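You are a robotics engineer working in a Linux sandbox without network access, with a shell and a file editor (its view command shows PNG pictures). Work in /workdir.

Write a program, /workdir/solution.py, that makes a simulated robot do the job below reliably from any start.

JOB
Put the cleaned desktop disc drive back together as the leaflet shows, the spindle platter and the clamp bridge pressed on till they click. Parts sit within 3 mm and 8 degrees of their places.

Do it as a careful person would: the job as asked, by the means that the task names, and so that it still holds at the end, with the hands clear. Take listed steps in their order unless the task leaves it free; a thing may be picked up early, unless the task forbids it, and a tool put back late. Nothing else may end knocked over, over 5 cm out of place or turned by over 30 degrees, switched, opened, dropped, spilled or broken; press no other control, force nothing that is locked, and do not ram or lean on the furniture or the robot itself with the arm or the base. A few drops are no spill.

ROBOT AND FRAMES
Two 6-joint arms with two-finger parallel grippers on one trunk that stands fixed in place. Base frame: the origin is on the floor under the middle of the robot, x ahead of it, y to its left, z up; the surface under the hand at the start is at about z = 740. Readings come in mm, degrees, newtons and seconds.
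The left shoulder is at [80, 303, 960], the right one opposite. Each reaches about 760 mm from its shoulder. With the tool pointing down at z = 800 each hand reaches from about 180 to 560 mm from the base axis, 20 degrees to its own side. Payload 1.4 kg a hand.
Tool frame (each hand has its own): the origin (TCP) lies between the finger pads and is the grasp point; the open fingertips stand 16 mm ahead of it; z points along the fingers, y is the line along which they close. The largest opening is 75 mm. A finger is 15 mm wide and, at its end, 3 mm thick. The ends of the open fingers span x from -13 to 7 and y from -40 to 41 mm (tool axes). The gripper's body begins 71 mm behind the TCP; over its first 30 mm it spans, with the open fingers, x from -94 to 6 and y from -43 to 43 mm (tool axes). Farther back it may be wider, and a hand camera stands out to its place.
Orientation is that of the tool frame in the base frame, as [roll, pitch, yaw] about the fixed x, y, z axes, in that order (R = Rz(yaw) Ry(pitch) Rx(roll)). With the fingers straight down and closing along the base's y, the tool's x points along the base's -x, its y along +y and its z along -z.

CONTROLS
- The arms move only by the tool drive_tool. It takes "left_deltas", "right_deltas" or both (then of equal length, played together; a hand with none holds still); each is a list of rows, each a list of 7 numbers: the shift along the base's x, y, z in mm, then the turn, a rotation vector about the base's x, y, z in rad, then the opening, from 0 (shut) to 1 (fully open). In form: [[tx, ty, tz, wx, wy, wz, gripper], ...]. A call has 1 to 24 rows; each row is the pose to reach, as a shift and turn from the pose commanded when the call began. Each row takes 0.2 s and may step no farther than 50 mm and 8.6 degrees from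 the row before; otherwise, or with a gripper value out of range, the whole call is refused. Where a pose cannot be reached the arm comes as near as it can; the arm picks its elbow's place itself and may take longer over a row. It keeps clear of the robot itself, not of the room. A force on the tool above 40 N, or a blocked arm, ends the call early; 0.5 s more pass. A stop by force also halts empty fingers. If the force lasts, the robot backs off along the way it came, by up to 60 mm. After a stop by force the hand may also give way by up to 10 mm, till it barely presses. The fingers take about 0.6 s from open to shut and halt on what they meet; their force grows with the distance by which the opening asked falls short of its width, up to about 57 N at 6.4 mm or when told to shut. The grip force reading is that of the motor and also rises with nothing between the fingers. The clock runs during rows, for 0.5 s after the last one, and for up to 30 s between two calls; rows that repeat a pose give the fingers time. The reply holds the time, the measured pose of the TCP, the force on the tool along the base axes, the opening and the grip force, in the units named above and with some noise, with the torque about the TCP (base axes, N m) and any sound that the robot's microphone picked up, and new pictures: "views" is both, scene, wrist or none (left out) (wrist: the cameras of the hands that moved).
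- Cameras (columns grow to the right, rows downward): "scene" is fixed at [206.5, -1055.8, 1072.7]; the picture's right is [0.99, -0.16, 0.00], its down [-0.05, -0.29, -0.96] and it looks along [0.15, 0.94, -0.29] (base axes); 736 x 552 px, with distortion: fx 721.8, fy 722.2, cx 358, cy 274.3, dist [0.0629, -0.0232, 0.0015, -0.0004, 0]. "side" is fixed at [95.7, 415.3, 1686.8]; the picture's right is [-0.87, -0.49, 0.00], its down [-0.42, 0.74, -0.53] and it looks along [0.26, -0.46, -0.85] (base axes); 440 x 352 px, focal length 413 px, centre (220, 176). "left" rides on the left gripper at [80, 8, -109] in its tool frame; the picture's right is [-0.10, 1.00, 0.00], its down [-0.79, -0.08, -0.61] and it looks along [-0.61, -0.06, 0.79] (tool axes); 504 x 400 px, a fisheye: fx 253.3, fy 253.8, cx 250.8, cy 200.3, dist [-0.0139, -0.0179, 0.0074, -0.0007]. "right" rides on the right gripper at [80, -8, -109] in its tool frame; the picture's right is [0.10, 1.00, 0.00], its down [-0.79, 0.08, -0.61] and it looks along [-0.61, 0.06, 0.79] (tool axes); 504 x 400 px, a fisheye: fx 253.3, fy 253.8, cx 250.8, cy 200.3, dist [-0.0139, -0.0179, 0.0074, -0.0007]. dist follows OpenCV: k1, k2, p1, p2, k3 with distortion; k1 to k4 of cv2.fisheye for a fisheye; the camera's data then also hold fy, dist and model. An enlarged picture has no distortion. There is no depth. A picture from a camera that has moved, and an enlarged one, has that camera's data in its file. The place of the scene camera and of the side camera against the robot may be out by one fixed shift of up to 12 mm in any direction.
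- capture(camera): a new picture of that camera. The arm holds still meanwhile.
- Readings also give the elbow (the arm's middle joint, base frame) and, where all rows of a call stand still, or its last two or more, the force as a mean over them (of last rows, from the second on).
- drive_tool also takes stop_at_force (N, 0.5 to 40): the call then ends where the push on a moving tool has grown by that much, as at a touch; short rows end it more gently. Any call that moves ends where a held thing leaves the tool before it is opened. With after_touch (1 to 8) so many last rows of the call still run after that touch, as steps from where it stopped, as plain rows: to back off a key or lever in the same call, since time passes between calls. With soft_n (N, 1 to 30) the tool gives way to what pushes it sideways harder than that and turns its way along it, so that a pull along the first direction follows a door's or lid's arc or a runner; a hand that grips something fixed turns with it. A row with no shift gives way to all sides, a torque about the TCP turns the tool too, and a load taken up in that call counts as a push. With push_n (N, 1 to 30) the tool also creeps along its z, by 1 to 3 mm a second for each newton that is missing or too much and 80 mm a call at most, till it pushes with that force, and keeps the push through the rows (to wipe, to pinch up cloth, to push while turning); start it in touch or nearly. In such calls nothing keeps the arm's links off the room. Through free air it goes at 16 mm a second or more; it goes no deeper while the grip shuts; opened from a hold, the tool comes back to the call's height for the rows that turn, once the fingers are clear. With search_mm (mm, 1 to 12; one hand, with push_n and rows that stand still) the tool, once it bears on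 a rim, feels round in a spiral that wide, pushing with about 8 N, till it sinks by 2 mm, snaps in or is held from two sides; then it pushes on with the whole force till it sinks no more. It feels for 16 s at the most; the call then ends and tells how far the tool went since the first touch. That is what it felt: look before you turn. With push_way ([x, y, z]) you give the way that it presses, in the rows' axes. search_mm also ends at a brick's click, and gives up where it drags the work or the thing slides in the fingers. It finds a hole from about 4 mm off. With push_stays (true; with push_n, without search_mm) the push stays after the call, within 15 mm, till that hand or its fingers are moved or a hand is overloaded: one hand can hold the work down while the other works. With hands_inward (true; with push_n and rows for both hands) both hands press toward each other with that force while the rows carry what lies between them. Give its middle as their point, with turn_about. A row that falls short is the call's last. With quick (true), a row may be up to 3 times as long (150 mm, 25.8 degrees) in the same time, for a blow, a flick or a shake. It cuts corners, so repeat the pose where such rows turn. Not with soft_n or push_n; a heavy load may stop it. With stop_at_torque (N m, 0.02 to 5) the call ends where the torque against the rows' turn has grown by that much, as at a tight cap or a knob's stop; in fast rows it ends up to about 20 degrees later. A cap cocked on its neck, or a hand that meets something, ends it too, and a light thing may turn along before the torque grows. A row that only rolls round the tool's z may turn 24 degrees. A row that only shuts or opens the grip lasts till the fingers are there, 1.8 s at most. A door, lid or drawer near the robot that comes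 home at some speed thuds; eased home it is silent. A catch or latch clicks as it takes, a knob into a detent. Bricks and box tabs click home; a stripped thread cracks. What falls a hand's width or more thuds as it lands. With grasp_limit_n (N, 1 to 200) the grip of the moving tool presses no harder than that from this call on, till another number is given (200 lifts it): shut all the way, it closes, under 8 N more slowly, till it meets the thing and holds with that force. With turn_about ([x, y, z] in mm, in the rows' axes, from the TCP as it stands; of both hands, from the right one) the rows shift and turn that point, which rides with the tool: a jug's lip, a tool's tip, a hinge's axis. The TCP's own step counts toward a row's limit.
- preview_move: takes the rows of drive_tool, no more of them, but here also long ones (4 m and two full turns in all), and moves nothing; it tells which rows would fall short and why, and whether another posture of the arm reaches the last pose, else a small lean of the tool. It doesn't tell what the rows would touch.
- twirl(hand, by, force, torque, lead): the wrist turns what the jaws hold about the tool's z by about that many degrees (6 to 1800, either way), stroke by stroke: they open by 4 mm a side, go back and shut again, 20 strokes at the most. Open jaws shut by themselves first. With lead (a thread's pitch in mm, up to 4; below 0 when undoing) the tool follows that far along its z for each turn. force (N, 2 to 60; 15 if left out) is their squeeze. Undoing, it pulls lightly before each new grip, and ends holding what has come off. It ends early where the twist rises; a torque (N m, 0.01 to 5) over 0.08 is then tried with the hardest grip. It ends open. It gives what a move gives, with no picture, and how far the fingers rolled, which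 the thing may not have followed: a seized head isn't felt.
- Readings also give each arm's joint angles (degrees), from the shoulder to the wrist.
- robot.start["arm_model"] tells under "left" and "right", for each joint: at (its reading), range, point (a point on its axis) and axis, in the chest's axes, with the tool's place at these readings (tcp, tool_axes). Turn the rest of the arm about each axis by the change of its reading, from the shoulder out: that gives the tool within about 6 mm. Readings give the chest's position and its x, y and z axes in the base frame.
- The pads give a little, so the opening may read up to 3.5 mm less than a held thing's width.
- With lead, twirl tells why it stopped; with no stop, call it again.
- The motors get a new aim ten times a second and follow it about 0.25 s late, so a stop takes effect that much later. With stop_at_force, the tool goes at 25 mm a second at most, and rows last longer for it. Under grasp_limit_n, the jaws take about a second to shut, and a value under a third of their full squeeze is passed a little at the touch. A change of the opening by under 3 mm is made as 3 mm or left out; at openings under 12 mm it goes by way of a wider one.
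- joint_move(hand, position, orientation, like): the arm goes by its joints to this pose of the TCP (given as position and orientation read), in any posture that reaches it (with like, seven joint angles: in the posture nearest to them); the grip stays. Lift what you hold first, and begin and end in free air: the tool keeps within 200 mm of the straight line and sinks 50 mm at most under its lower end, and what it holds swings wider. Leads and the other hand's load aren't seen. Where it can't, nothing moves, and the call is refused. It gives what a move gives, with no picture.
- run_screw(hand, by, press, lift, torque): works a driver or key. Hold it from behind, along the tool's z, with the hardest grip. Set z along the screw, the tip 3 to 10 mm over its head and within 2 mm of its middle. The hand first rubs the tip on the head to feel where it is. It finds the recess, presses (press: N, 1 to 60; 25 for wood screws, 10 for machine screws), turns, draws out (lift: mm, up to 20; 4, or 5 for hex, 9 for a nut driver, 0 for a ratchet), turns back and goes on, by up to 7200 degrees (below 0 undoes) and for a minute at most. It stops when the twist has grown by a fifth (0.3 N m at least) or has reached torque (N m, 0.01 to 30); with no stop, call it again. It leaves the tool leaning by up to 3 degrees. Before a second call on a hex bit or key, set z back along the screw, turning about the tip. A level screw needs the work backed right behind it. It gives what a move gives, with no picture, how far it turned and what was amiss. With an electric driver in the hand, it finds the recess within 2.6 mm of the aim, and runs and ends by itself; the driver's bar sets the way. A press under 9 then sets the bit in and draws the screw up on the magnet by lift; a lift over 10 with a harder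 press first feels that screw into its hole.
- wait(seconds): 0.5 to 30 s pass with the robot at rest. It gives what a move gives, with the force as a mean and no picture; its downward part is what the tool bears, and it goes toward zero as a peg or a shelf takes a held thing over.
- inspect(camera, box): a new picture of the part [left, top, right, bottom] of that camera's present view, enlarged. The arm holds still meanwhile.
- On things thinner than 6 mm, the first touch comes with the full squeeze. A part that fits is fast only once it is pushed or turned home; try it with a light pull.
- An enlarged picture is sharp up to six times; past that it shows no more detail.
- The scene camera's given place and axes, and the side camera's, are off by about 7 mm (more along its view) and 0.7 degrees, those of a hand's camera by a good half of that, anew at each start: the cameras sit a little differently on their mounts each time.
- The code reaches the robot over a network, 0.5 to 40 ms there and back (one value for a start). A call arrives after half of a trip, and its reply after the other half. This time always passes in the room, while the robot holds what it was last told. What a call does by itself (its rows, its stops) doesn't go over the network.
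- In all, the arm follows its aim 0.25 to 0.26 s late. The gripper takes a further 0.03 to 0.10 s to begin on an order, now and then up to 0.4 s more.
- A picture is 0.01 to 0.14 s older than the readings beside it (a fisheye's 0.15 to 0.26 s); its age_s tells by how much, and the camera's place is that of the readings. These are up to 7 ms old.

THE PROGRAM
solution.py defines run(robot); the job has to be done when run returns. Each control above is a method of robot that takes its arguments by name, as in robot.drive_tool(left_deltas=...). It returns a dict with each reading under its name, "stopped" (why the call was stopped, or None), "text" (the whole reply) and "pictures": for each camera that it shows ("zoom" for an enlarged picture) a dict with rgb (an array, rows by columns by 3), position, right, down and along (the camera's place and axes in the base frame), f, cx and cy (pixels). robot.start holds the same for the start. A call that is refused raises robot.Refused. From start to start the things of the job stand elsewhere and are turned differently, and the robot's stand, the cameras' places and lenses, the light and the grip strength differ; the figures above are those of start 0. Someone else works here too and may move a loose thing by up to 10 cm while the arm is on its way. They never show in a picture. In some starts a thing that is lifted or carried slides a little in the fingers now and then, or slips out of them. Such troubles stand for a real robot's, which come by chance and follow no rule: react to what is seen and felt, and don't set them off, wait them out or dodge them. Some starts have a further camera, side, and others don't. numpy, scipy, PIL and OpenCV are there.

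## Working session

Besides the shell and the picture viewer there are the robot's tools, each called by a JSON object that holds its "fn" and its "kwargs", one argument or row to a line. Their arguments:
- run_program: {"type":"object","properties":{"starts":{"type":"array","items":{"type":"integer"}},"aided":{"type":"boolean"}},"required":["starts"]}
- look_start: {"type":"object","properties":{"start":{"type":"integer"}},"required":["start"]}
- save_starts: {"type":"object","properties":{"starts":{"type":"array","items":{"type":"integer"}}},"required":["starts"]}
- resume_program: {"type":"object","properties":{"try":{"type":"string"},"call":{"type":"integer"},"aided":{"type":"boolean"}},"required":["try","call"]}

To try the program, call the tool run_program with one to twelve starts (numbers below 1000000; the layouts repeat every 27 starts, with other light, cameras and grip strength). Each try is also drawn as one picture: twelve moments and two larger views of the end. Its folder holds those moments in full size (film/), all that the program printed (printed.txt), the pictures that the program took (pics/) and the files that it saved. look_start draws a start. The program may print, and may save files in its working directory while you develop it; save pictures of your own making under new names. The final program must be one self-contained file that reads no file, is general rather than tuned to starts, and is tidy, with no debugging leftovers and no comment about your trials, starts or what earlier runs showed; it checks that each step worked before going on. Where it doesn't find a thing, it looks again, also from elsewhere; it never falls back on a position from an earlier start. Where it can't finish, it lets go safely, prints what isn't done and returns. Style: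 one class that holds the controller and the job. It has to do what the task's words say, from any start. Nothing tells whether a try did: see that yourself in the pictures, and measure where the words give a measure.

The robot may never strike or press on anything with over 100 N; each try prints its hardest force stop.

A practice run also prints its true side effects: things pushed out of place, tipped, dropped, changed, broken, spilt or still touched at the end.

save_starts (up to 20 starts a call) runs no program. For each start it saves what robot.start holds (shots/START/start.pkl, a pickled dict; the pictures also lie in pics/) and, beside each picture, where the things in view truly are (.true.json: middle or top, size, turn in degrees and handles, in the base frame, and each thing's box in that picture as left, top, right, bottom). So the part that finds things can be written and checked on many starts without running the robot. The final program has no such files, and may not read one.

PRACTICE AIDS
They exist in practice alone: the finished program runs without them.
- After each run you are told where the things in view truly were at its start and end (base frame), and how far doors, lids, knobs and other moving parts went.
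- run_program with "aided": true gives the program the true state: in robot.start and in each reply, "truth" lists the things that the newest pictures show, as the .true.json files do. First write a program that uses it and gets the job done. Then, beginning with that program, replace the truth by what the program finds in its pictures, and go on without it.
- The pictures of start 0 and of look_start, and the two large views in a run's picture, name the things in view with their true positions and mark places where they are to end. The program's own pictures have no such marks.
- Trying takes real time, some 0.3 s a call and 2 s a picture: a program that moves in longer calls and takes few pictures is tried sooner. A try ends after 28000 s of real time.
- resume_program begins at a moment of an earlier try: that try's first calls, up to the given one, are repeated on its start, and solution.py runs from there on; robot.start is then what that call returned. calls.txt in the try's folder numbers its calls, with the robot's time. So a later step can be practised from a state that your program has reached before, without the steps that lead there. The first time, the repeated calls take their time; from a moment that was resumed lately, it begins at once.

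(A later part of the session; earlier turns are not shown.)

```bash
cd /workdir; cat src/e_space.py src/e_spot.py src/f_core.py
```

```text
# ---------------------------------------------------------------- room for the gripper

TIGHT, ROOMY, WIDE = 1.5, 5.0, 13.0
FINGER_GAP, HOVER = 4.5, 32.0
TILTS = (-10, 0, 10, 20, 28, 35, 41, 46, 50)
DOWNWARD = pose(axes=np.diag([-1.0, 1.0, -1.0]))


def reliefs_of(body):
    """Height maps of a model with 1 mm cells, widened by each of the three margins."""
    corner = np.floor(body.low[:2]) - WIDE - 2
    x, y = np.mgrid[corner[0]:body.high[0] + WIDE + 3, corner[1]:body.high[1] + WIDE + 3]
    rays = unit(np.c_[x.ravel(), y.ravel(), np.full(x.size, -1e5)])
    drops = np.concatenate([cast_on_model(body, np.array([0, 0, 1e5]), part)[0] * -part[:, 2]
                            for part in np.array_split(rays, len(rays) // 2000 + 1)])
    heights = np.maximum(1e5 - drops, -1e3).reshape(x.shape).astype(np.float32)
    return Record(corner=corner, maps={margin: cv2.dilate(heights, round_mask(margin)) for margin in (TIGHT, ROOMY, WIDE)})


def round_mask(radius):
    steps = np.arange(-int(radius), int(radius) + 1)
    return (np.hypot(steps, steps[:, None]) <= radius).astype(np.uint8)


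def cell_values(grid, cells):
    cells = np.rint(cells).astype(int)
    return grid[np.clip(cells[..., 0], 0, grid.shape[0] - 1), np.clip(cells[..., 1], 0, grid.shape[1] - 1)]


def gaps_over(reliefs, place, points, margin):
    """How far points are above a part that stands at this place."""
    local = apply(inverse(place), points)
    return local[..., 2] - cell_values(reliefs.maps[margin], local[..., :2] - reliefs.corner)


@functools.lru_cache(maxsize=None)
def gripper_points(opening):
    """Points on the underside of the gripper and its camera, in the tool's frame."""
    points = []
    for z in np.r_[15.5:-12:-3, -16:-51:-6]:
        back = np.interp(-z, [-16, 30, 50], [-6, -52, -94])
        thick = np.interp(-z, [-16, 10, 30, 50], [2.9, 7.4, 15.4, 21])
        for x in np.linspace(back, 6, 4 if z > 15 else 3):
            points += [(x, side * (opening / 2 + t), z) for side in (-1, 1) for t in (0, thick)]
    points += [(x, y, -53) for x in np.linspace(-96, 8, 8) for y in np.linspace(-60, 60, 9)]
    points += [(80 + 0.79 * v - 0.61 * w, u, -109 + 0.61 * v + 0.79 * w)
               for u in np.linspace(-32, 32, 5) for v in (-22, 0, 22) for w in (-24, 0)]
    return np.array(points)


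def leaning(x, z, tilt):
    """A tool pose with the fingers down, and turned towards +x by tilt degrees."""
    return pose((x, 0, z), rotation([0, -np.radians(tilt), 0])) @ DOWNWARD


def tool_for_grip(grip, yaw, tilt):
    """The tool's pose on a part, leaning by tilt degrees about the closing line."""
    sine, cosine = np.sin(np.radians(tilt)), np.cos(np.radians(tilt))
    corner = 6.5 * np.sign(tilt) * (1 - max(0, 1 - abs(tilt) / 45) / cosine)
    ahead = corner * cosine - 16 * sine
    below = 16 * cosine + 6.5 * abs(sine) - 0.8 * abs(sine * cosine)
    return pose(grip.point, yaw=yaw) @ leaning(ahead, below, tilt)


def grasps_of(kind):
    """All grasps of a kind of part, and the families of those that hold it in the same way."""
    grasps, families = [], {}
    for number, grip in enumerate(kind.grips):
        opening = min(75.0, grip.width + 2 * FINGER_GAP)
        points = np.vstack([gripper_points(opening), gripper_points(grip.width + 4)[:60]])
        for tilt, turn in itertools.product(TILTS, range(0, 360, 180 if kind.turns else 12)):
            tool = tool_for_grip(grip, grip.across + 90 + turn, tilt)
            if gaps_over(kind.reliefs, np.eye(4), apply(tool, gripper_points(opening)), TIGHT).min() > 0:
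                families.setdefault((number, tilt, turn if kind.turns else 0), []).append(len(grasps))
                closing = np.r_[tool[:3, 1], 0, 0, 0]
                grasps.append(Record(tool=tool, points=apply(tool, points), tilt=tilt, width=grip.width,
                                     upset=spread(0.5, (1, 1, 2)) + 2 * np.outer(closing, closing),
                                     level=grip.point[2], opening=opening, cost=grip.cost + ((tilt - 5) / 35) ** 2))
    return grasps, [np.array(family) for family in families.values()]


def holds(kind, costs):
    """The least of the grasps' costs in each family."""
    return np.minimum.reduceat(costs, [family[0] for family in kind.families], axis=-1)


def squashed(thing, width):
    """The model of a held thing, flattened between the fingers if it is soft."""
    body, across = thing.kind.body, thing.pose[1, :3]
    if not thing.kind.soft:
        return body
    stretch = np.eye(3) - np.clip(1.03 - 1.07 * width / np.ptp(body.points[:, 0]), 0, 0.3) * np.outer(across, across)
    return Record(**{**vars(body), 'stretch': stretch, 'shrink': np.linalg.inv(stretch), 'vagueness': 0.3})


def levelled(place, height):
    """The pose stood upright at a height."""
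    return pose((*place[:2, 3], height), yaw=yaw_of(place))


def thinned(tools, shift=33, turn=6.5):
    """Few enough of a path's poses to drive it at a good pace."""
    kept = [tools[0]]
    for tool, ahead in zip(tools[1:], tools[2:]):
        step = step_between(kept[-1], ahead)
        if np.linalg.norm(step[:3]) > shift or np.degrees(np.linalg.norm(step[3:])) > turn:
            kept.append(tool)
    return kept + [tools[-1]]


def paced(tools, shift, turn):
    """The poses after the first, filled in so that no step is longer than shift mm or turn degrees."""
    path = []
    for first, second in zip(tools, tools[1:]):
        run, spin = second[:3, 3] - first[:3, 3], rotation_vector(second[:3, :3] @ first[:3, :3].T)
        count = int(max(np.linalg.norm(run) / shift, np.degrees(np.linalg.norm(spin)) / turn)) + 1
        path += [pose(first[:3, 3] + run * share, rotation(spin * share) @ first[:3, :3])
                 for share in np.arange(1, count + 1) / count]
    return path


# ---------------------------------------------------------------- spotting parts in a wide picture

BENCH_LOW, BENCH_HIGH = np.array([170.0, -690.0]), np.array([840.0, 690.0])
TABLE, LIGHT, BLACKISH, REDDISH = range(4)
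# Hues, as blue over red and green over both, with their classes: table, grey, red, orange, yellow, green, blue.
HUES = np.array([(0.5, 0.05, TABLE), (0.08, 0.02, LIGHT), (-0.3, -0.22, REDDISH), (-0.9, -0.42, REDDISH),
                 (-0.6, 0.0, 4), (-1.2, 0.14, 4), (-0.6, 0.24, 5), (-1.2, 0.5, 5), (0.25, 0.35, 6), (1.0, 0.02, 7)])


def colour_classes(logs, darkest_grey, lightest_black):
    """One layer for each class of colour, from log colours that are balanced on the table."""
    red, green, blue = np.moveaxis(logs, -1, 0)[..., None]
    distance = (blue - red - HUES[:, 0]) ** 2 + 3 * (green - (red + blue) / 2 - HUES[:, 1]) ** 2
    layers = HUES[distance.argmin(-1), 2:] == np.arange(8)
    layers[..., BLACKISH] = (logs.mean(-1) < lightest_black) & (layers[..., LIGHT] | layers[..., TABLE])
    layers[..., :BLACKISH] &= logs.mean(-1, keepdims=True) > darkest_grey
    return layers


def classify(rgb):
    """The classes of colour in a wide picture, after evening out its light on the table."""
    image = cv2.GaussianBlur(rgb.astype(np.float32), (0, 0), 0.7)
    bluish = (image[..., 2] > 1.2 * image[..., 0] + 5) & (image[..., 2] > image[..., 1])
    if bluish.any():
        image *= TABLE_BLUE / np.median(image[bluish], axis=0)
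    logs = np.log(image + DARK_LEVEL)
    table = colour_classes(logs, 4.2, 0)[..., TABLE:TABLE + 1].astype(np.float32)
    excess = table * (logs - np.log(np.add(TABLE_BLUE, DARK_LEVEL))).astype(np.float32)
    light = cv2.GaussianBlur(excess, (0, 0), 16) / (cv2.GaussianBlur(table, (0, 0), 16)[..., None] + 0.03)
    return colour_classes(logs - light, 4.3, 4.6)


def bench_points(cell, height):
    x, y = np.mgrid[BENCH_LOW[0]:BENCH_HIGH[0]:cell, BENCH_LOW[1]:BENCH_HIGH[1]:cell]
    return np.dstack([x, y, np.full(x.shape, height)])


def from_above(layers, lens, camera, points):
    """A wide picture's layers at a grid of points; empty where the view is too flat."""
    pixels = fisheye_pixels(lens, apply(inverse(camera), points.reshape(-1, 3))).reshape(*points.shape[:2], 2)
    pixels[unit(points - camera[:3, 3])[..., 2] > -0.47] = -9
    return cv2.remap(layers.astype(np.float32), (pixels - 0.5).astype(np.float32), None, cv2.INTER_LINEAR)


def stencils_of(scene, cell, yaws):
    """For each yaw, where each class of colour lies on and around some models seen from above."""
    half = int((scene[0][0].radius + 12) / cell)
    x, y = np.mgrid[-half:half + 1, -half:half + 1] * cell
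    rays, stencils = unit(np.c_[x.ravel(), y.ravel(), np.full(x.size, -1e4)]), []
    for yaw in yaws:
        _, logs, owner = cast([(body, pose((0, 0, -1e4), yaw=yaw) @ place) for body, place in scene], rays)
        image = cv2.GaussianBlur(np.exp(logs).reshape(*x.shape, 3), (0, 0), 2.6 / cell)
        layers = colour_classes(np.log(image), 4.65, 4.65)
        outside = ndimage.distance_transform_edt(~ndimage.binary_fill_holes(owner.reshape(x.shape) >= 0))
        layers[..., TABLE] = (outside > 1.5) & (outside < 4.5)
        stencils.append(cv2.GaussianBlur(layers.astype(np.float32), (0, 0), 0.7) ** 2 * layers)
    return stencils


def likeness(layers, stencil):
    """How well a stencil's colours are all found, around each cell of the layers."""
    areas = stencil.sum((0, 1))
    shares = np.sqrt(areas) * (areas > max(2.5, 0.015 * areas.sum()))
    total = 0
    for layer in np.flatnonzero(shares):
        found = cv2.filter2D(layers[..., layer], -1, stencil[..., layer] / areas[layer], borderType=cv2.BORDER_CONSTANT)
        total = total + shares[layer] / shares.sum() * np.log(0.05 + 0.95 * np.maximum(found, 0))
    return np.exp(total)


def spot(layers, lens, camera, kind, scene):
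    """Scored places at which a wide picture may show a kind of part; scene holds it and what sits on it."""
    cell, rest = np.clip(kind.body.radius / 14, 1.5, 5), TABLE_Z + kind.rest
    points = bench_points(cell, rest + 0.6 * kind.body.high[2])
    above = from_above(layers, lens, camera, points)
    yaws = range(0, 360 // len(kind.turns), 15) if kind.turns else [0]
    scores = np.array([likeness(above, stencil) for stencil in stencils_of(scene, cell, yaws)])
    best = scores.max(0)
    peaks = np.argwhere((best > 0.5) & (best == ndimage.maximum_filter(best, int(1.5 * kind.body.radius / cell))))
    return [Record(kind=kind, score=best[i, j], place=pose((*points[i, j, :2], rest), yaw=yaws[scores[:, i, j].argmax()]))
            for i, j in peaks]


# ---------------------------------------------------------------- the controller

UP = np.array([0.0, 0.0, 1.0])
ON_TABLE = spread((2, 2, 0.3), (0.3, 0.3, 2))
SLID, NUDGED = spread(2.5, 5), spread(0.5, 0.4)
PADS = pose((0, 0, 12))
ANYWHERE = spread((500, 500, 0), (0, 0, 90))
MAP_CELL = 4
# Where a part is aimed, try by try, in mm outwards from the arm and across.
FEELERS = np.array([(0, 0, 0), (0, 0, 0), (-1.4, 0, 0), (0, 1.4, 0), (0, -1.4, 0), (1.4, 0, 0), (-2.2, 1.4, 0), (-2.2, -1.4, 0)])
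EXTRA_MOVE, FAIR_OUTLOOK = 2, 12
# The tool's x, z and tilt for a view of the bench, and the x that is then in the middle of it.
NEAR_VIEW, FAR_VIEW = (345, 950, 0, 340), (490, 975, 26, 620)


class Thing(Record):
    __eq__, __ne__, __hash__ = object.__eq__, object.__ne__, object.__hash__


class Setback(Exception):
    """A step did not go as it should."""


class DriveAssembly:
    """Finds the parts, keeps an estimate of them and of the arms' errors, and builds the drive."""

    def __init__(self, robot):
        self.robot, self.reply = robot, robot.start
        self.kinds = {kind.name: kind for kind in drive_parts()}
        for kind in self.kinds.values():
            kind.reliefs = reliefs_of(kind.body)
            kind.grasps, kind.families = grasps_of(kind)
        self.doubt = np.zeros((0, 0))
        self.arms = [self.new_arm('left', 1), self.new_arm('right', -1)]
        self.things = [self.new_thing(kind) for kind in self.kinds.values() for _ in kind.seats or 'a']
        self.chassis = self.things[0]
        bases = {thing.kind.name: thing for thing in self.things}
        self.steps = [Record(kind=kind, base=bases[kind.base], seat=seat, part=None)
                      for kind in self.kinds.values() for seat in kind.seats]
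        self.random = np.random.default_rng(0)
        self.shots, self.sited, self.clicked = [], False, False
        self.bare = np.zeros(bench_points(MAP_CELL, 0).shape[:2], bool)
        self.tall = np.zeros(self.bare.shape)
        self.rehearse()

    # ------------------------------------------------------------ the estimate

    def new_block(self, covariance):
        self.doubt = block_diag(self.doubt, covariance)
        return np.arange(len(self.doubt) - len(covariance), len(self.doubt))

    def new_arm(self, hand, side):
        start = self.robot.start
        links = links_of(start['arm_model'][hand], np.array(start['chest position']))
        tool, lens = read_tool(start, hand), start['pictures'][hand]
        joints = backward(links, tool)[0]
        return Record(hand=hand, side=side, links=links, lens=lens, mount=inverse(tool) @ camera_place(lens),
                      errors=np.zeros(len(ARM_DOUBTS)), block=self.new_block(first_doubt(links, joints)),
                      joints=joints, motors=joints, aim=joints, looked_from=joints, opening=75.0,
                      width=start[hand + '_grip_width'], load=None, hold=None)

    def new_thing(self, kind):
        return Thing(kind=kind, body=kind.body, pose=np.eye(4), holder=None, block=self.new_block(ANYWHERE), step=None,
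                     lost=True, match=0, tried=np.zeros((2, len(kind.grasps))))

    def present(self, *but):
        """The things whose places are known, apart from these and what rides on them."""
        def counts(item):
            return not isinstance(item, Thing) or not item.lost and item not in but and counts(item.holder)
        return [thing for thing in self.things if counts(thing)]

    def reset(self, thing, holder, place, covariance):
        """Start a thing's estimate afresh at a place in the base frame, riding on holder."""
        thing.holder, thing.pose = holder, inverse(self.where(holder)) @ place
        self.doubt[thing.block, :] = self.doubt[:, thing.block] = 0
        self.loosen(thing, covariance)

    def attach(self, thing, holder):
        """Let a thing ride on another holder from now on, keeping what is known of its place."""
        place = self.where(thing)
        change = adjoint(inverse(place)) @ (self.influence(thing) - self.influence(holder))
        thing.holder, thing.pose = holder, inverse(self.where(holder)) @ place
        self.doubt[thing.block, :] = change @ self.doubt
        self.doubt[:, thing.block] = self.doubt @ change.T

    def loosen(self, thing, covariance):
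        count = 6 if thing.kind.turns else 5
        self.doubt[np.ix_(thing.block[:count], thing.block[:count])] += covariance[:count, :count]

    def where(self, item):
        """The pose of an arm's tool or of a thing in the base frame."""
        if item is None:
            return np.eye(4)
        if hasattr(item, 'hand'):
            return tool_at(item, item.joints)
        return self.where(item.holder) @ item.pose

    def camera(self, arm, joints=None):
        return nudged(tool_at(arm, arm.joints if joints is None else joints) @ arm.mount, arm.errors[MOUNT])

    def influence(self, item):
        """How each number of the estimate moves an item, as steps in the base frame."""
        steps = np.zeros((6, len(self.doubt)))
        if hasattr(item, 'hand'):
            tool = self.where(item)
            changed = [tool_at(item, item.joints, item.errors + 1e-4 * way) for way in np.eye(len(item.errors))]
            steps[:, item.block] = adjoint(tool) @ np.array([step_between(tool, c) for c in changed]).T / 1e-4
        elif item is not None:
            steps = self.influence(item.holder)
            steps[:, item.block] += adjoint(self.where(item))
        return steps

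    def sighting(self, arm, item):
        """An item's pose in an arm's camera, and how each number of the estimate changes it."""
        camera, place = self.camera(arm), self.where(item)
        steps = self.influence(item) - self.influence(arm)
        steps[:, arm.block[MOUNT]] -= adjoint(camera)
        return inverse(camera) @ place, adjoint(inverse(place)) @ steps

    def surprise(self, arm, item, found):
        """By how many standard deviations a fit differs from what was expected."""
        expected, slope = self.sighting(arm, item)
        information = found.information + 1e-4 * np.eye(6)
        miss = step_between(expected, found.place) + np.linalg.solve(information, found.pull)
        return np.sqrt(miss @ np.linalg.solve(slope @ self.doubt @ slope.T + found.bias + np.linalg.inv(information), miss))

    def absorb(self, arm, item, found):
        """Correct the estimate by a fit (an iterated Kalman step)."""
        damping = np.linalg.inv(np.eye(6) + found.information @ found.bias)
        information, pull = damping @ found.information, damping @ found.pull
        done = np.zeros(len(self.doubt))
        for last in (False, True):
            expected, slope = self.sighting(arm, item)
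            gain = self.doubt @ slope.T @ np.linalg.inv(np.eye(6) + information @ slope @ self.doubt @ slope.T)
            step = gain @ (information @ (step_between(expected, found.place) + slope @ done) + pull) - done
            if last:
                self.doubt -= gain @ information @ slope @ self.doubt
            carry = self.correct(step)
            done, self.doubt = carry @ (done + step), carry @ (self.doubt + self.doubt.T) @ carry.T / 2

    def correct(self, step):
        """Shift the estimate by a step; gives the matrix that carries errors over into the things' new axes."""
        carry = np.eye(len(step))
        for arm in self.arms:
            arm.errors += step[arm.block]
        for thing in self.things:
            change = nudged(np.eye(4), step[thing.block])
            thing.pose = thing.pose @ change
            carry[np.ix_(thing.block, thing.block)] = adjoint(inverse(change))
        return carry

    def forget_play(self, arm):
        """The play in an arm is another after each move."""
        travel = joint_travel(arm.joints, arm.looked_from)
        keep = np.exp(-travel / 40) * (1 - 0.02 * min(1.0, travel))
        play = arm.block[PLAY]
        arm.errors[PLAY] *= keep
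        self.doubt[play, :] *= keep
        self.doubt[:, play] *= keep
        self.doubt[play, play] += (1 - keep ** 2) * ARM_DOUBTS[PLAY] ** 2
        arm.looked_from = arm.joints

    # ------------------------------------------------------------ looking

    def zoom(self, arm, box):
        picture = self.robot.inspect(camera=arm.hand, box=[int(v) for v in box])['pictures']['zoom']
        self.forget_play(arm)
        return view_of(picture)

    def zoom_on(self, arm, points, border=8):
        """An enlarged picture that shows these points of the base frame."""
        size = np.array(arm.lens['rgb'].shape[1::-1])
        pixels = np.clip(fisheye_pixels(arm.lens, apply(inverse(self.camera(arm)), points)), 0, size)
        half = np.clip(np.ptp(pixels, axis=0).max() / 2 + border, 32, 125)
        middle = np.clip((pixels.min(0) + pixels.max(0)) / 2, half, size - half)
        return self.zoom(arm, np.r_[middle - half, middle + half])

    def scene_for(self, arm, but):
        """Everything known, apart from one item, as models in an arm's camera."""
        back = inverse(self.camera(arm))
        scene = [(thing.body, back @ self.where(thing)) for thing in self.present() if thing is not but]
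        return scene + [(gripper_model(arm.width), back @ self.where(arm))] * (but is not arm)

    def fit_item(self, arm, view, item, extra=0, change=np.eye(4), share=1.0):
        """Fit an item's model to a picture; None if it does not show there."""
        body = gripper_model(arm.width) if item is arm else item.body
        expected, slope = self.sighting(arm, item)
        covariance = 1.5 * slope @ self.doubt @ slope.T + spread(0.7, 0.5) + extra
        found = fit(view, body, expected @ change, covariance, self.scene_for(arm, item))
        return found if found and found.match > share * (0.72 if item is arm else item.kind.match) else None

    def look(self, arm, thing, upset=ON_TABLE):
        """Take a close look at a thing that may have been upset by so much; tells whether it showed."""
        self.forget_play(arm)
        expected, slope = self.sighting(arm, thing)
        unsure = np.sqrt(np.linalg.eigvalsh((slope @ self.doubt @ slope.T + upset)[:3, :3])[-1])
        border = 6 + 2 * unsure / np.linalg.norm(expected[:3, 3]) * arm.lens['f']
        found = self.fit_item(arm, self.zoom_on(arm, apply(self.where(thing), thing.body.points), border), thing, upset)
        if found:
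            if self.surprise(arm, thing, found) > 4.5:
                self.loosen(thing, upset)
            self.absorb(arm, thing, found)
        return bool(found)

    def look_at_fingers(self, arm):
        tips = apply(self.where(arm), [(0, side * (arm.width / 2 + 8), z) for side in (-1, 1) for z in (16, -25)])
        found = self.fit_item(arm, self.zoom_on(arm, tips, 15), arm)
        if found:
            self.absorb(arm, arm, found)
        return bool(found)
```

```bash
cd /workdir; cat src/g_move.py src/h_find.py
```

```text
    # ------------------------------------------------------------ moving

    def send(self, arm, readings, passing=(), **options):
        """Drive through tool poses as the arm reads them; tells whether the call ran to its end."""
        origin = forward(arm.links, arm.aim)
        rows = [[*(step[:3, 3] - origin[:3, 3]).tolist(), *rotation_vector(step[:3, :3] @ origin[:3, :3].T).tolist(),
                 arm.opening / 75] for step in readings]
        self.reply = self.robot.drive_tool(**{arm.hand + '_deltas': rows}, **options)
        whole = not self.reply['stopped'] and 'out of reach' not in self.reply['text']
        for motors in [*passing, backward(arm.links, read_tool(self.reply, arm.hand))[0]]:
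            follow(arm, motors)
        arm.aim = backward(arm.links, readings[-1])[0] if whole else arm.motors
        arm.width = self.reply[arm.hand + '_grip_width']
        self.clicked |= 'snap' in self.reply['text']
        if arm.load and 'left the tool' in self.reply['text']:
            thing = arm.load
            self.let_go(arm, None, SLID)
            self.lose(thing, 'has slipped out of the fingers')
        return whole

    def go(self, arm, tools, pace=35, hold=2, touching=False):
        """Drive the tool through true poses; in free air, learn how far the arm sags from its aim."""
        path = joints_for(arm, np.array(paced([self.where(arm), *tools], pace, 7)))[0]
        motors, aims = aims_along(arm, np.clip(path, *arm.links.limits.T))
        trust = 1 - 0.65 * np.exp(-joint_travel(arm.joints, path[-1]) / 12)
        readings = paced(forward(arm.links, np.vstack([arm.aim, aims])), 48, 8.4)
        readings += readings[-1:] * hold
        for first in range(0, len(readings), 24):
            if not self.send(arm, readings[first:first + 24], () if touching else motors[:-1]):
                if touching:
                    return
                raise Setback(f"the {arm.hand} arm was stopped ({self.reply['stopped'] or 'out of reach'})")
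        if not touching:
            arm.aim = arm.aim + trust * (arm.motors - motors[-1])

    def bear(self, arm, rest, force):
        """Press the held thing straight down with a force, by aiming the soft joints past their angles at rest."""
        heights = (forward(arm.links, rest + 1e-4 * np.eye(7, 6)) @ arm.load.pose)[:, 2, 3]
        aim = rest - force * (heights[:6] - heights[6]) / 1e-4 / STIFFNESS
        readings = paced(forward(arm.links, np.array([arm.aim, aim])), 30, 5)
        return self.send(arm, readings + readings[-1:] * 2)

    def set_fingers(self, arm, opening, force=200):
        arm.opening = float(np.clip(opening, 0, 75))
        self.send(arm, [forward(arm.links, arm.aim)] * 3, grasp_limit_n=force)

    def settle(self, arm, target, tolerance):
        """Correct the tool's place until it is within a tolerance sideways."""
        for attempt in range(7):
            miss = target[:3, 3] - self.where(arm)[:3, 3]
            if np.hypot(*miss[:2]) < tolerance * (1 + 0.15 * attempt) and abs(miss[2]) < 1.5:
                break
            self.go(arm, [target], pace=8, hold=1)

    def rise(self, arm, height, pace=10):
        self.go(arm, [shifted(self.where(arm), UP * height)], pace=pace)

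    def gaps(self, points, margin, but=()):
        """How far points are above the table and all that stands on it."""
        gaps = points[..., 2] - TABLE_Z - cell_values(self.tall, (points[..., :2] - BENCH_LOW) / MAP_CELL)
        low, high = points.reshape(-1, 3).min(0), points.reshape(-1, 3).max(0)
        for thing in self.present(*but):
            place, reach = self.where(thing), thing.kind.body.radius + margin + 5
            if np.all((place[:2, 3] > low[:2] - reach) & (place[:2, 3] < high[:2] + reach)):
                gaps = np.minimum(gaps, gaps_over(thing.kind.reliefs, place, points, margin))
        return gaps

    def travel(self, arm, target, margin=18):
        """Rise, cross over everything in between and come down at the target."""
        goal = np.clip(joints_for(arm, target)[0], *arm.links.limits.T)
        tools = tool_at(arm, np.linspace(arm.joints, goal, int(joint_travel(goal, arm.joints) / 1.5) + 2))
        points = gripper_points(round(max(arm.width, arm.opening)))
        if arm.load:
            points = np.vstack([points, apply(arm.load.pose, outline(arm.load.kind.body, 1e3 * UP, 8)[0])])
        swept = points @ tools[:, :3, :3].transpose(0, 2, 1) + tools[:, None, :3, 3]
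        levels = tools[:, 2, 3] + margin - self.gaps(swept, WIDE, [arm.load]).min(1)
        levels[[0, -1]] = np.maximum(levels[[0, -1]], tools[[0, -1], 2, 3])
        tools[:, 2, 3] = np.minimum(np.maximum.accumulate(levels), np.maximum.accumulate(levels[::-1])[::-1])
        self.go(arm, [*thinned(tools), target])

    def park(self, arm):
        """Move an arm up to its own side, out of the other's way."""
        place = pose((290, arm.side * 400, 960), yaw=arm.side * 15) @ DOWNWARD
        if np.linalg.norm(step_between(self.where(arm), place)[:3]) > 40:
            self.travel(arm, place, margin=40)

    def call_on(self, arm):
        self.park(self.arms[arm.side > 0])

    # ------------------------------------------------------------ finding the parts

    def lookouts(self, aside=0):
        """The arms and tool poses from which the bench is searched, with the middle of each view."""
        return [Record(arm=arm, middle=np.array([ahead, arm.side * y + aside]),
                       tool=pose((0, arm.side * y + aside, 0)) @ leaning(x, z, tilt))
                for arm in self.arms
                for (x, z, tilt, ahead), y in ((NEAR_VIEW, 130), (FAR_VIEW, 130), (FAR_VIEW, 400), (NEAR_VIEW, 400))]

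    def hidden(self, arm):
        """Where the gripper and its load fill an arm's wide picture."""
        rays, tool = fisheye_rays(arm.lens, 4), inverse(self.camera(arm)) @ self.where(arm)
        scene = [(gripper_model(arm.width), tool)] + ([(arm.load.kind.body, tool @ arm.load.pose)] if arm.load else [])
        covered = (cast(scene, rays.reshape(-1, 3))[2] >= 0).reshape(rays.shape[:2])
        return np.kron(ndimage.binary_dilation(covered, iterations=3), np.ones((4, 4), bool))

    def assembly(self, thing):
        """A thing and all that rides on it, as models in its own frame."""
        return [(thing.kind.body, np.eye(4))] + [(body, rider.pose @ place) for rider in self.things
                                                 if rider.holder is thing for body, place in self.assembly(rider)]

    def scan(self, lookout, kinds):
        """Take a wide picture from a lookout, and a close look at whatever in it may be a part of these kinds."""
        arm = lookout.arm
        self.call_on(arm)
        self.travel(arm, lookout.tool, margin=60)
        layers = classify(self.robot.capture(camera=arm.hand)['pictures'][arm.hand]['rgb'])
        layers[self.hidden(arm)] = False
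        self.shots.append(Record(arm=arm, joints=arm.joints, layers=layers[..., [TABLE, REDDISH]]))
        for kind in sorted(kinds, key=lambda kind: -kind.body.radius):
            loose = [thing for thing in self.things if thing.kind is kind and thing.holder is None]
            if loose:
                camera = self.camera(arm)
                spots = spot(layers, arm.lens, camera, kind, self.assembly(loose[0]))
                guesses = [inverse(camera) @ each.place for each in sorted(spots, key=lambda each: -each.score)]
                for guess in [g for g in guesses if not self.screened(arm, apply(g, kind.body.centre), loose)][:len(loose) + 1]:
                    self.examine(arm, loose, guess)

    def screened(self, arm, point, but):
        """Whether a known thing lies between an arm's camera and a point in its frame."""
        back = inverse(self.camera(arm))
        scene = [(thing.kind.body, back @ self.where(thing)) for thing in self.present(*but)]
        return cast(scene, unit(point)[None])[0][0] < np.linalg.norm(point) + 8

    def examine(self, arm, candidates, guess):
        """Look closely at a place in an arm's camera where one of these like things seems to be."""
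        def distance(thing):
            expected, slope = self.sighting(arm, thing)
            miss = step_between(expected, guess)[:3]
            return miss @ np.linalg.solve((slope @ self.doubt @ slope.T + vague)[:3, :3], miss)

        kind, sight = candidates[0].kind, np.r_[inverse(guess)[:3, 3], 0, 0, 0]
        vague = spread(2 + kind.body.radius / 20, (3, 3, 5)) + 0.035 ** 2 * np.outer(sight, sight)
        thing = min((thing for thing in candidates if not thing.lost and distance(thing) < 16), key=distance,
                    default=next((thing for thing in candidates if thing.lost), None))
        if thing is None:
            return
        view = self.zoom_on(arm, apply(self.camera(arm) @ guess, kind.body.points), 12)
        if thing.lost:
            guesses = [guess @ pose(yaw=yaw) for yaw in (range(0, 360 // len(kind.turns), 90) if kind.turns else [0])]
        else:
            expected, slope = self.sighting(arm, thing)
            guesses = [pose(guess[:3, 3], expected[:3, :3])]
            vague[3:, 3:] = (1.5 * slope @ self.doubt @ slope.T + spread(0, 0.5))[3:, 3:]
        found = best_of(self.fits_from(arm, view, thing, guesses, vague))
        self.note(arm, view, thing, found)
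        if found and found.match > max(kind.match, 0.65):
            self.enter(arm, thing, found)

    def fits_from(self, arm, view, thing, guesses, doubt):
        """Fits of a thing that start from guesses at its pose in an arm's camera."""
        back, riders = inverse(self.camera(arm)), self.assembly(thing)[1:]
        around = [(other.kind.body, back @ self.where(other)) for other in self.present(thing)]
        around.append((gripper_model(arm.width), back @ self.where(arm)))
        fits = [fit(view, thing.kind.body, guess, doubt, around + [(body, guess @ place) for body, place in riders])
                for guess in guesses]
        return [each for each in fits if each]

    def enter(self, arm, thing, found):
        """Take a fit from afar into the estimate; if it contradicts a poorer one, it replaces that."""
        sight, poor = np.r_[inverse(found.place)[:3, 3], 0, 0, 0], 1 + 3 * (found.match < 0.9) * (thing.kind.slant > 1)
        found.bias = found.bias + poor ** 2 * (spread(0.5, 0.7) + 0.007 ** 2 * np.outer(sight, sight))
        if thing.lost or self.surprise(arm, thing, found) > 7:
            if not thing.lost and found.match < thing.match:
                return
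            self.reset(thing, None, levelled(self.camera(arm) @ found.place, TABLE_Z + thing.kind.rest),
                       ANYWHERE + thing.kind.lie)
            thing.lost, thing.match = False, found.match
        self.absorb(arm, thing, found)

    def note(self, arm, view, thing, found):
        pass

    def footprint(self, thing, margin):
        """The cells of the bench's map that a thing covers."""
        return gaps_over(thing.kind.reliefs, self.where(thing), bench_points(MAP_CELL, TABLE_Z - 100), margin) < 0

    def map_bench(self):
        """Work out where the table is bare, or would be without the parts, and where something tall may stand."""
        points = bench_points(MAP_CELL, TABLE_Z)
        seen = np.max([from_above(shot.layers, shot.arm.lens, self.camera(shot.arm, shot.joints), points)
                       for shot in self.shots], axis=0)
        pink = ndimage.binary_opening(seen[..., 1] > 0.5, round_mask(5))
        self.bare |= seen[..., 0] > 0.9
        low = self.bare | ndimage.binary_dilation(pink, iterations=3)
        for thing in self.present():
            if thing.holder is None:
                covered = self.footprint(thing, WIDE)
                low |= covered
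                if thing.pose[2, 3] < TABLE_Z + 2 and tilt_of(thing.pose) < 2:
                    self.bare |= covered & ~pink
        unknown = ndimage.binary_opening(~low & (points[..., 0] > 520), round_mask(5))
        self.tall = ndimage.maximum_filter(np.minimum(1.8 * MAP_CELL * np.cumsum(unknown, axis=0), 280), 3)

    def survey(self):
        """Look over the whole bench with both hands, and once more from other places if a part is missing."""
        for aside in (0, -70):
            for lookout in self.lookouts(aside):
                if not aside or any(thing.lost for thing in self.things):
                    self.scan(lookout, self.kinds.values())
                    self.look_at_fingers(lookout.arm)
        self.map_bench()
        cover = max(self.present(), key=lambda thing: thing.kind.slant, default=self.chassis)
        for thing in self.things:
            if thing.lost:
                thing.pose = cover.pose

    def search(self, thing, views):
        """Look for a lost thing from up to so many lookouts around its last place; tells whether it was found."""
        last = self.where(thing)[:2, 3]
        lookouts = [lookout for aside in (0, -70, 60) for lookout in self.lookouts(aside)]
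        for lookout in sorted(lookouts, key=lambda lookout: np.linalg.norm((lookout.middle - last) * [1, 0.5]))[:views]:
            if thing.lost:
                self.scan(lookout, [thing.kind])
        self.map_bench()
        return not thing.lost

    def search_nearby(self, thing):
        """Look down from up to three sides on the place where a thing went missing; tells whether it was found."""
        above = np.r_[self.where(thing)[:2, 3], TABLE_Z + 110 + thing.kind.body.radius / 2]
        for yaw in (0, 70, -70):
            lookouts = [Record(arm=arm, tool=pose(above, yaw=yaw) @ leaning(-1.5 * tilt, 0, tilt))
                        for tilt in TILTS[1:] for arm in self.arms]
            costs = [posture_cost(each.arm, each.tool) + each.tool[2, 2] * 8 for each in lookouts]
            if thing.lost and np.isfinite(min(costs)):
                self.scan(lookouts[np.argmin(costs)], [thing.kind])
                if thing.lost:
                    self.comb(lookouts[np.argmin(costs)].arm, thing)
        return not thing.lost

    def lying_at(self, thing, place):
        """A thing's pose if it lay level at a place, on the table or on what stands there."""
        place = levelled(place, TABLE_Z)
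        points = apply(place, (thing.kind.body.points[:, None] * np.outer([0.3, 0.7], [1, 1, 0])).reshape(-1, 3))
        return shifted(place, -UP * np.percentile(self.gaps(points, TIGHT, [thing]), 35))

    def comb(self, arm, thing):
        """Try a thing's model all around its last place, where it may have fallen on something."""
        kind, last, camera = thing.kind, self.where(thing), self.camera(arm)
        pitch = 5 + 0.5 * kind.body.radius
        steps = np.arange(-round(55 / pitch), round(55 / pitch) + 1) * pitch
        places = np.array([self.lying_at(thing, shifted(last, (x, y, 0)) @ pose(yaw=yaw)) for x in steps for y in steps
                           for yaw in ((-25, 0, 25) if kind.turns else [0]) if np.hypot(x, y) < 58 + pitch / 2])
        view = self.zoom_on(arm, np.vstack([apply(place, kind.body.points) for place in places]))
        twins = [self.where(other) for other in self.present() if other.kind is kind]
        fits = self.fits_from(arm, view, thing, inverse(camera) @ places, spread((0.3 * pitch, 0.3 * pitch, 5), (8, 8, 7)))
        found = best_of(each for each in fits if each.support > 25 and all(
            np.linalg.norm((camera @ each.place - twin)[:2, 3]) > kind.body.radius for twin in twins))
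        self.note(arm, view, thing, found)
        if found and found.match > max(kind.match, 0.65):
            place = self.lying_at(thing, camera @ found.place)
            in_drive = gaps_over(self.chassis.kind.reliefs, self.where(self.chassis), place[:3, 3], WIDE) < 100
            for lie in (spread((0, 0, 0.7), (1, 1, 0)), spread((0, 0, 8), (15, 15, 0))):
                self.reset(thing, self.chassis if in_drive and thing is not self.chassis else None, place, ANYWHERE + lie)
                if self.surprise(arm, thing, found) < 3.5:
                    break
            self.absorb(arm, thing, found)
            thing.lost = False
```

```bash
cd /workdir; cat src/i_plan.py src/k_job.py
```

```text
    # ------------------------------------------------------------ planning

    def posture_costs(self, kind, places, lifts=(0, HOVER)):
        """The cost of each arm's grasps of a kind at each of these places, clearance aside."""
        tools = np.asarray(places)[..., None, :, :] @ np.array([grasp.tool for grasp in kind.grasps])
        costs = [np.max([posture_cost(arm, pose(UP * lift) @ tools) for lift in lifts], 0) for arm in self.arms]
        return np.stack(costs, -2) + [grasp.cost / 2 for grasp in kind.grasps]

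    def room_costs(self, thing, place, but=()):
        """What its surroundings at a place add to each grasp of a thing; infinite where there is no room."""
        points = apply(place, np.array([grasp.points for grasp in thing.kind.grasps]))
        tight, roomy = (self.gaps(points, margin, [thing, *but]).min(1) for margin in (TIGHT, ROOMY))
        unseen = (points[..., 2] < TABLE_Z + 15) & ~cell_values(self.bare, (points[..., :2] - BENCH_LOW) / MAP_CELL)
        return np.where(tight < -0.5, np.inf, 0.8 * (roomy < -0.5) + 1.5 * unseen.any(1))

    def grasp_costs(self, thing, place=None, but=()):
        """The cost of each arm's grasps of a thing at a place, or of going on with the grasp that holds it now."""
        if place is None and hasattr(thing.holder, 'hand'):
            return np.array([[0 if arm.load is thing and arm.hold is grasp else np.inf for grasp in thing.kind.grasps]
                             for arm in self.arms])
        place = self.where(thing) if place is None else place
        return self.posture_costs(thing.kind, place) + self.room_costs(thing, place, but) + thing.tried

    def rehearse(self):
        """Build the drive in thought, to learn where each seat lies and which grasps have room there."""
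        self.chassis.pose, self.chassis.lost = pose((*BENCH_HIGH / 2, TABLE_Z + 20)), False
        for step, thing in zip(self.steps, self.things[1:]):
            thing.holder, thing.pose, thing.lost = step.base, step.seat, False
            step.places = [inverse(self.chassis.pose) @ self.where(thing) @ pose(yaw=turn) for turn in thing.kind.turns or [0]]
            step.room = self.room_costs(thing, self.where(thing))
            step.strain = np.array([(grasp.tilt / 25) ** 2 * (1 + thing.kind.clicks) for grasp in thing.kind.grasps])
        for thing in self.things:
            thing.holder, thing.lost = None, True

    def free_places(self, thing, but=(), reserved=False):
        """Poses at which a thing could stand on the bare table within easy reach."""
        taken = ndimage.binary_dilation(~self.bare, iterations=2) | reserved
        for other in self.present(thing, *but):
            taken |= self.footprint(other, WIDE)
        body, spots = thing.kind.body, np.mgrid[290:579:18, -528:529:22].reshape(2, -1).T
        floor = np.stack(np.meshgrid(*(np.linspace(body.low[i], body.high[i], 2 + int(body.radius / 4)) for i in (0, 1))), -1)
        places = []
        for yaw in range(0, 360, 20) if thing.kind.turns else [0]:
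            cells = (spots[:, None] + floor.reshape(-1, 2) @ pose(yaw=yaw)[:2, :2].T - BENCH_LOW) / MAP_CELL
            places += [pose((*spot, TABLE_Z), yaw=yaw) for spot in spots[~cell_values(taken, cells).any(1)]]
        return self.random.permutation(np.reshape(places, (-1, 4, 4)))[:500]

    def transfer(self, thing, taking, giving, goal):
        """The cheapest choice of an arm and a hold, given the grasps' costs where a thing is and at its goal."""
        kind = thing.kind
        costs = holds(kind, taking) + holds(kind, giving)
        arm, hold = np.unravel_index(costs.argmin(), costs.shape)
        take, give = (kind.grasps[kind.families[hold][each[arm, kind.families[hold]].argmin()]] for each in (taking, giving))
        return Record(thing=thing, arm=self.arms[arm], take=take, give=give, goal=goal, cost=costs.min(), step=None)

    def stopover(self, thing, taking, onward, goal, limit=np.inf, reserved=False):
        """The best transfer to a free place from which the thing can go on to a goal at the costs onward."""
        kind, best = thing.kind, Record(cost=limit)
        if taking.min() + onward.min() + EXTRA_MOVE < limit:
            places, ends = self.free_places(thing, reserved=reserved), np.array([self.where(thing), goal])[:, :2, 3]
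            legs = np.linalg.norm(places[:, None, :2, 3] - ends, axis=2).sum(1) - np.linalg.norm(ends[1] - ends[0])
            detours, rough = EXTRA_MOVE + legs / 600, holds(kind, self.posture_costs(kind, places, [0]))
            bounds = detours + sum((rough + holds(kind, costs)).min((1, 2)) for costs in (taking, onward))
            for index in np.argsort(bounds)[:25]:
                if bounds[index] < best.cost:
                    there = self.grasp_costs(thing, places[index])
                    move = self.transfer(thing, taking, there, places[index])
                    move.cost += self.transfer(thing, there, onward, goal).cost + detours[index]
                    best = min(best, move, key=lambda move: move.cost)
        return best if best.cost < limit else None

    def set_aside(self, thing, reserved):
        """A transfer that takes a thing off the reserved cells of the bench."""
        taking = self.grasp_costs(thing)
        return self.stopover(thing, taking, np.zeros(taking.shape), self.where(thing), reserved=reserved)

    def make_room(self, thing):
        """A transfer of a neighbour that keeps the gripper from a thing."""
        place = self.where(thing)
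        reserved = np.linalg.norm(bench_points(MAP_CELL, place[2, 3]) - place[:3, 3], axis=-1) < thing.kind.body.radius + 40
        others = [other for other in self.present(thing) if other.holder is None and other is not thing.holder]
        for other in sorted(others, key=lambda other: self.grasp_costs(thing, but=[other]).min() + other.kind.body.radius / 40):
            if np.isfinite(self.grasp_costs(thing, but=[other])).any():
                move = self.set_aside(other, reserved | self.footprint(other, WIDE))
                if move:
                    return move
        return None

    def route(self, thing, goals, giving):
        """The first transfer on a thing's cheapest way to one of the goals, or None."""
        taking = self.grasp_costs(thing)
        direct = min((self.transfer(thing, taking, *pair) for pair in zip(giving, goals)), key=lambda move: move.cost)
        detour = self.stopover(thing, taking, np.min(giving, 0), goals[0], direct.cost)
        return detour or (direct if np.isfinite(direct.cost) else None)

    def outlook(self, sites):
        """What the steps that are left would cost with the chassis at each of these sites."""
        total = np.zeros(len(sites))
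        steps = [step for step in self.steps if not step.part]
        for step, thing in zip(steps, [thing for thing in self.things[1:] if not thing.step]):
            taking = holds(step.kind, self.grasp_costs(thing, but=[self.chassis]))
            taking = np.minimum(taking - taking.min(), EXTRA_MOVE + 1) if np.isfinite(taking).any() and not thing.lost else 0
            alive = np.isfinite(total)
            giving = self.posture_costs(step.kind, sites[alive, None] @ step.places, [0]) + step.room + step.strain
            total[alive] += (holds(step.kind, giving) + taking).min((1, 2, 3))
        return total

    def site_move(self):
        """The next transfer towards a better site for the chassis; None if it is best left where it is."""
        chassis, taking = self.chassis, self.grasp_costs(self.chassis)
        staying = self.outlook(self.where(chassis)[None])[0] - EXTRA_MOVE - len(self.assembly(chassis))
        if staying < FAIR_OUTLOOK:
            return None
        small = [thing for thing in self.present(chassis) if thing.holder is None and thing.kind.body.radius < 75]
        sites = self.free_places(chassis, small)
        rims = [apply(self.where(thing), thing.kind.body.points) * [1, 1, 0] for thing in small]
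        in_way = [[thing for thing, rim in zip(small, rims) if gaps_over(chassis.kind.reliefs, site, rim, WIDE).min() < 0]
                  for site in sites]
        rough = self.posture_costs(chassis.kind, sites, [0])
        costs = self.outlook(sites) + (EXTRA_MOVE + 1) * np.array([len(things) for things in in_way])
        costs += np.linalg.norm((sites - chassis.pose)[:, :2, 3], axis=1) / 120
        bounds = costs + np.minimum((taking + rough).min((1, 2)), taking.min() + rough.min((1, 2)) + 2 * EXTRA_MOVE)
        for _ in range(20):
            if bounds.min(initial=np.inf) >= staying:
                break
            index = bounds.argmin()
            bounds[index], site = np.inf, sites[index]
            move = self.route(chassis, [site], [self.grasp_costs(chassis, site, in_way[index])])
            if move and in_way[index]:
                blocker = max(in_way[index], key=lambda thing: thing.kind.body.radius)
                reserved = gaps_over(chassis.kind.reliefs, site, bench_points(MAP_CELL, 0), WIDE) < 0
                move = self.set_aside(blocker, ndimage.binary_dilation(reserved, iterations=4))
                bounds[[blocker in things for things in in_way]] = np.inf
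            if move:
                return move
        return self.make_room(chassis) if np.isinf(taking).all() and np.isinf(staying) else None

    def step_move(self, step):
        """The next transfer towards filling a step's seat, or None."""
        goals = [self.where(step.base) @ step.seat @ pose(yaw=turn) for turn in step.kind.turns or [0]]
        spares = [thing for thing in self.present() if thing.kind is step.kind and not thing.step]
        for thing in sorted(spares, key=lambda thing: (not thing.holder, self.grasp_costs(thing).min())):
            move = self.route(thing, goals, [self.grasp_costs(thing, goal) + step.strain for goal in goals])
            if move and any(move.goal is goal for goal in goals):
                move.step = step
            move = move or self.make_room(thing)
            if move:
                return move
        return None

    # ------------------------------------------------------------ the job

    def carry_out(self, move):
        arm, thing = move.arm, move.thing
        self.call_on(arm)
        if arm.load is not thing:
            if move.step and thing.body.radius > 75:
                self.learn_seat(arm, move.step, move.goal @ move.give.tool)
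            self.pick(arm, thing, move.take)
        if move.step:
            self.fit_part(arm, thing, move.step, move.goal, move.give)
        else:
            self.set_down(arm, thing, move.goal, move.give)

    def uncover(self, thing):
        """A transfer of a wide part that may be lying on a thing which is nowhere to be seen."""
        covers = [other for other in self.present() if other.holder is None and other.kind.rest
                  and np.linalg.norm((other.pose - self.where(thing))[:2, 3]) < other.body.radius + 20]
        return self.set_aside(covers[0], self.footprint(covers[0], WIDE)) if covers else None

    def next_move(self, step):
        """The next transfer towards a step, after finding what it needs."""
        spares = [thing for thing in self.things if thing.kind is step.kind and not thing.step]
        if self.chassis.lost and not self.search(self.chassis, 12):
            return None
        for arm in self.arms:
            if arm.load:
                return self.set_aside(arm.load, False)
        for thing in self.present(*spares):
            if thing.holder and not thing.step:
                return self.set_aside(thing, False)
        if all(thing.lost for thing in spares) and not self.search(spares[0], 3):
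            move = self.uncover(spares[0])
            if move or not self.search(spares[0], 12):
                return move
        move = None if self.sited else self.site_move()
        self.sited = move is None
        return move or self.step_move(step)

    def recover(self, lost_before):
        """After a setback, lift the hands clear and look for whatever has just gone missing."""
        for arm in self.arms:
            if self.where(arm)[2, 3] < TABLE_Z + 70:
                self.go(arm, [shifted(self.where(arm), UP * 35)], pace=8, touching=True)
        for thing in self.things:
            if thing.lost and thing not in lost_before:
                self.sited &= thing is not self.chassis
                self.attach(thing, None)
                if not self.search_nearby(thing):
                    self.search(thing, 5)

    def complete(self, step):
        """Work at a step until it is done or nothing more can be tried; tells whether it is done."""
        setbacks, lost_before, move = 0, None, None
        for _ in range(30):
            try:
                if lost_before is not None:
                    self.recover(lost_before)
                lost_before, move = [thing for thing in self.things if thing.lost], None
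                move = self.next_move(step)
                if move is None:
                    self.sited = False
                    raise Setback(f'there is no way to go on with the {step.kind.name}')
                self.carry_out(move)
                lost_before = None
            except (Setback, self.robot.Refused) as setback:
                print(f'Setback: {setback}.')
                setbacks += 1 if move else 3
                if move:
                    move.thing.tried[int(move.arm.side < 0)] += [0.7 * (grasp.tilt == move.take.tilt)
                                                                 for grasp in move.thing.kind.grasps]
            if step.part or setbacks > 7:
                break
        return bool(step.part)

    def withdraw(self):
        """Put down whatever is still held, and take the hands away."""
        for arm in self.arms:
            with contextlib.suppress(Setback, self.robot.Refused):
                move = arm.load and self.set_aside(arm.load, False)
                if move:
                    self.carry_out(move)
            with contextlib.suppress(Setback, self.robot.Refused):
                self.park(arm)

    def build(self):
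        self.survey()
        for step in self.steps:
            if not self.complete(step):
                break
        self.withdraw()
        left = [step.kind.name for step in self.steps if not step.part]
        print('Not fitted: ' + ', '.join(left) + '.' if left else 'The drive is assembled.')


def run(robot):
    DriveAssembly(robot).build()
```

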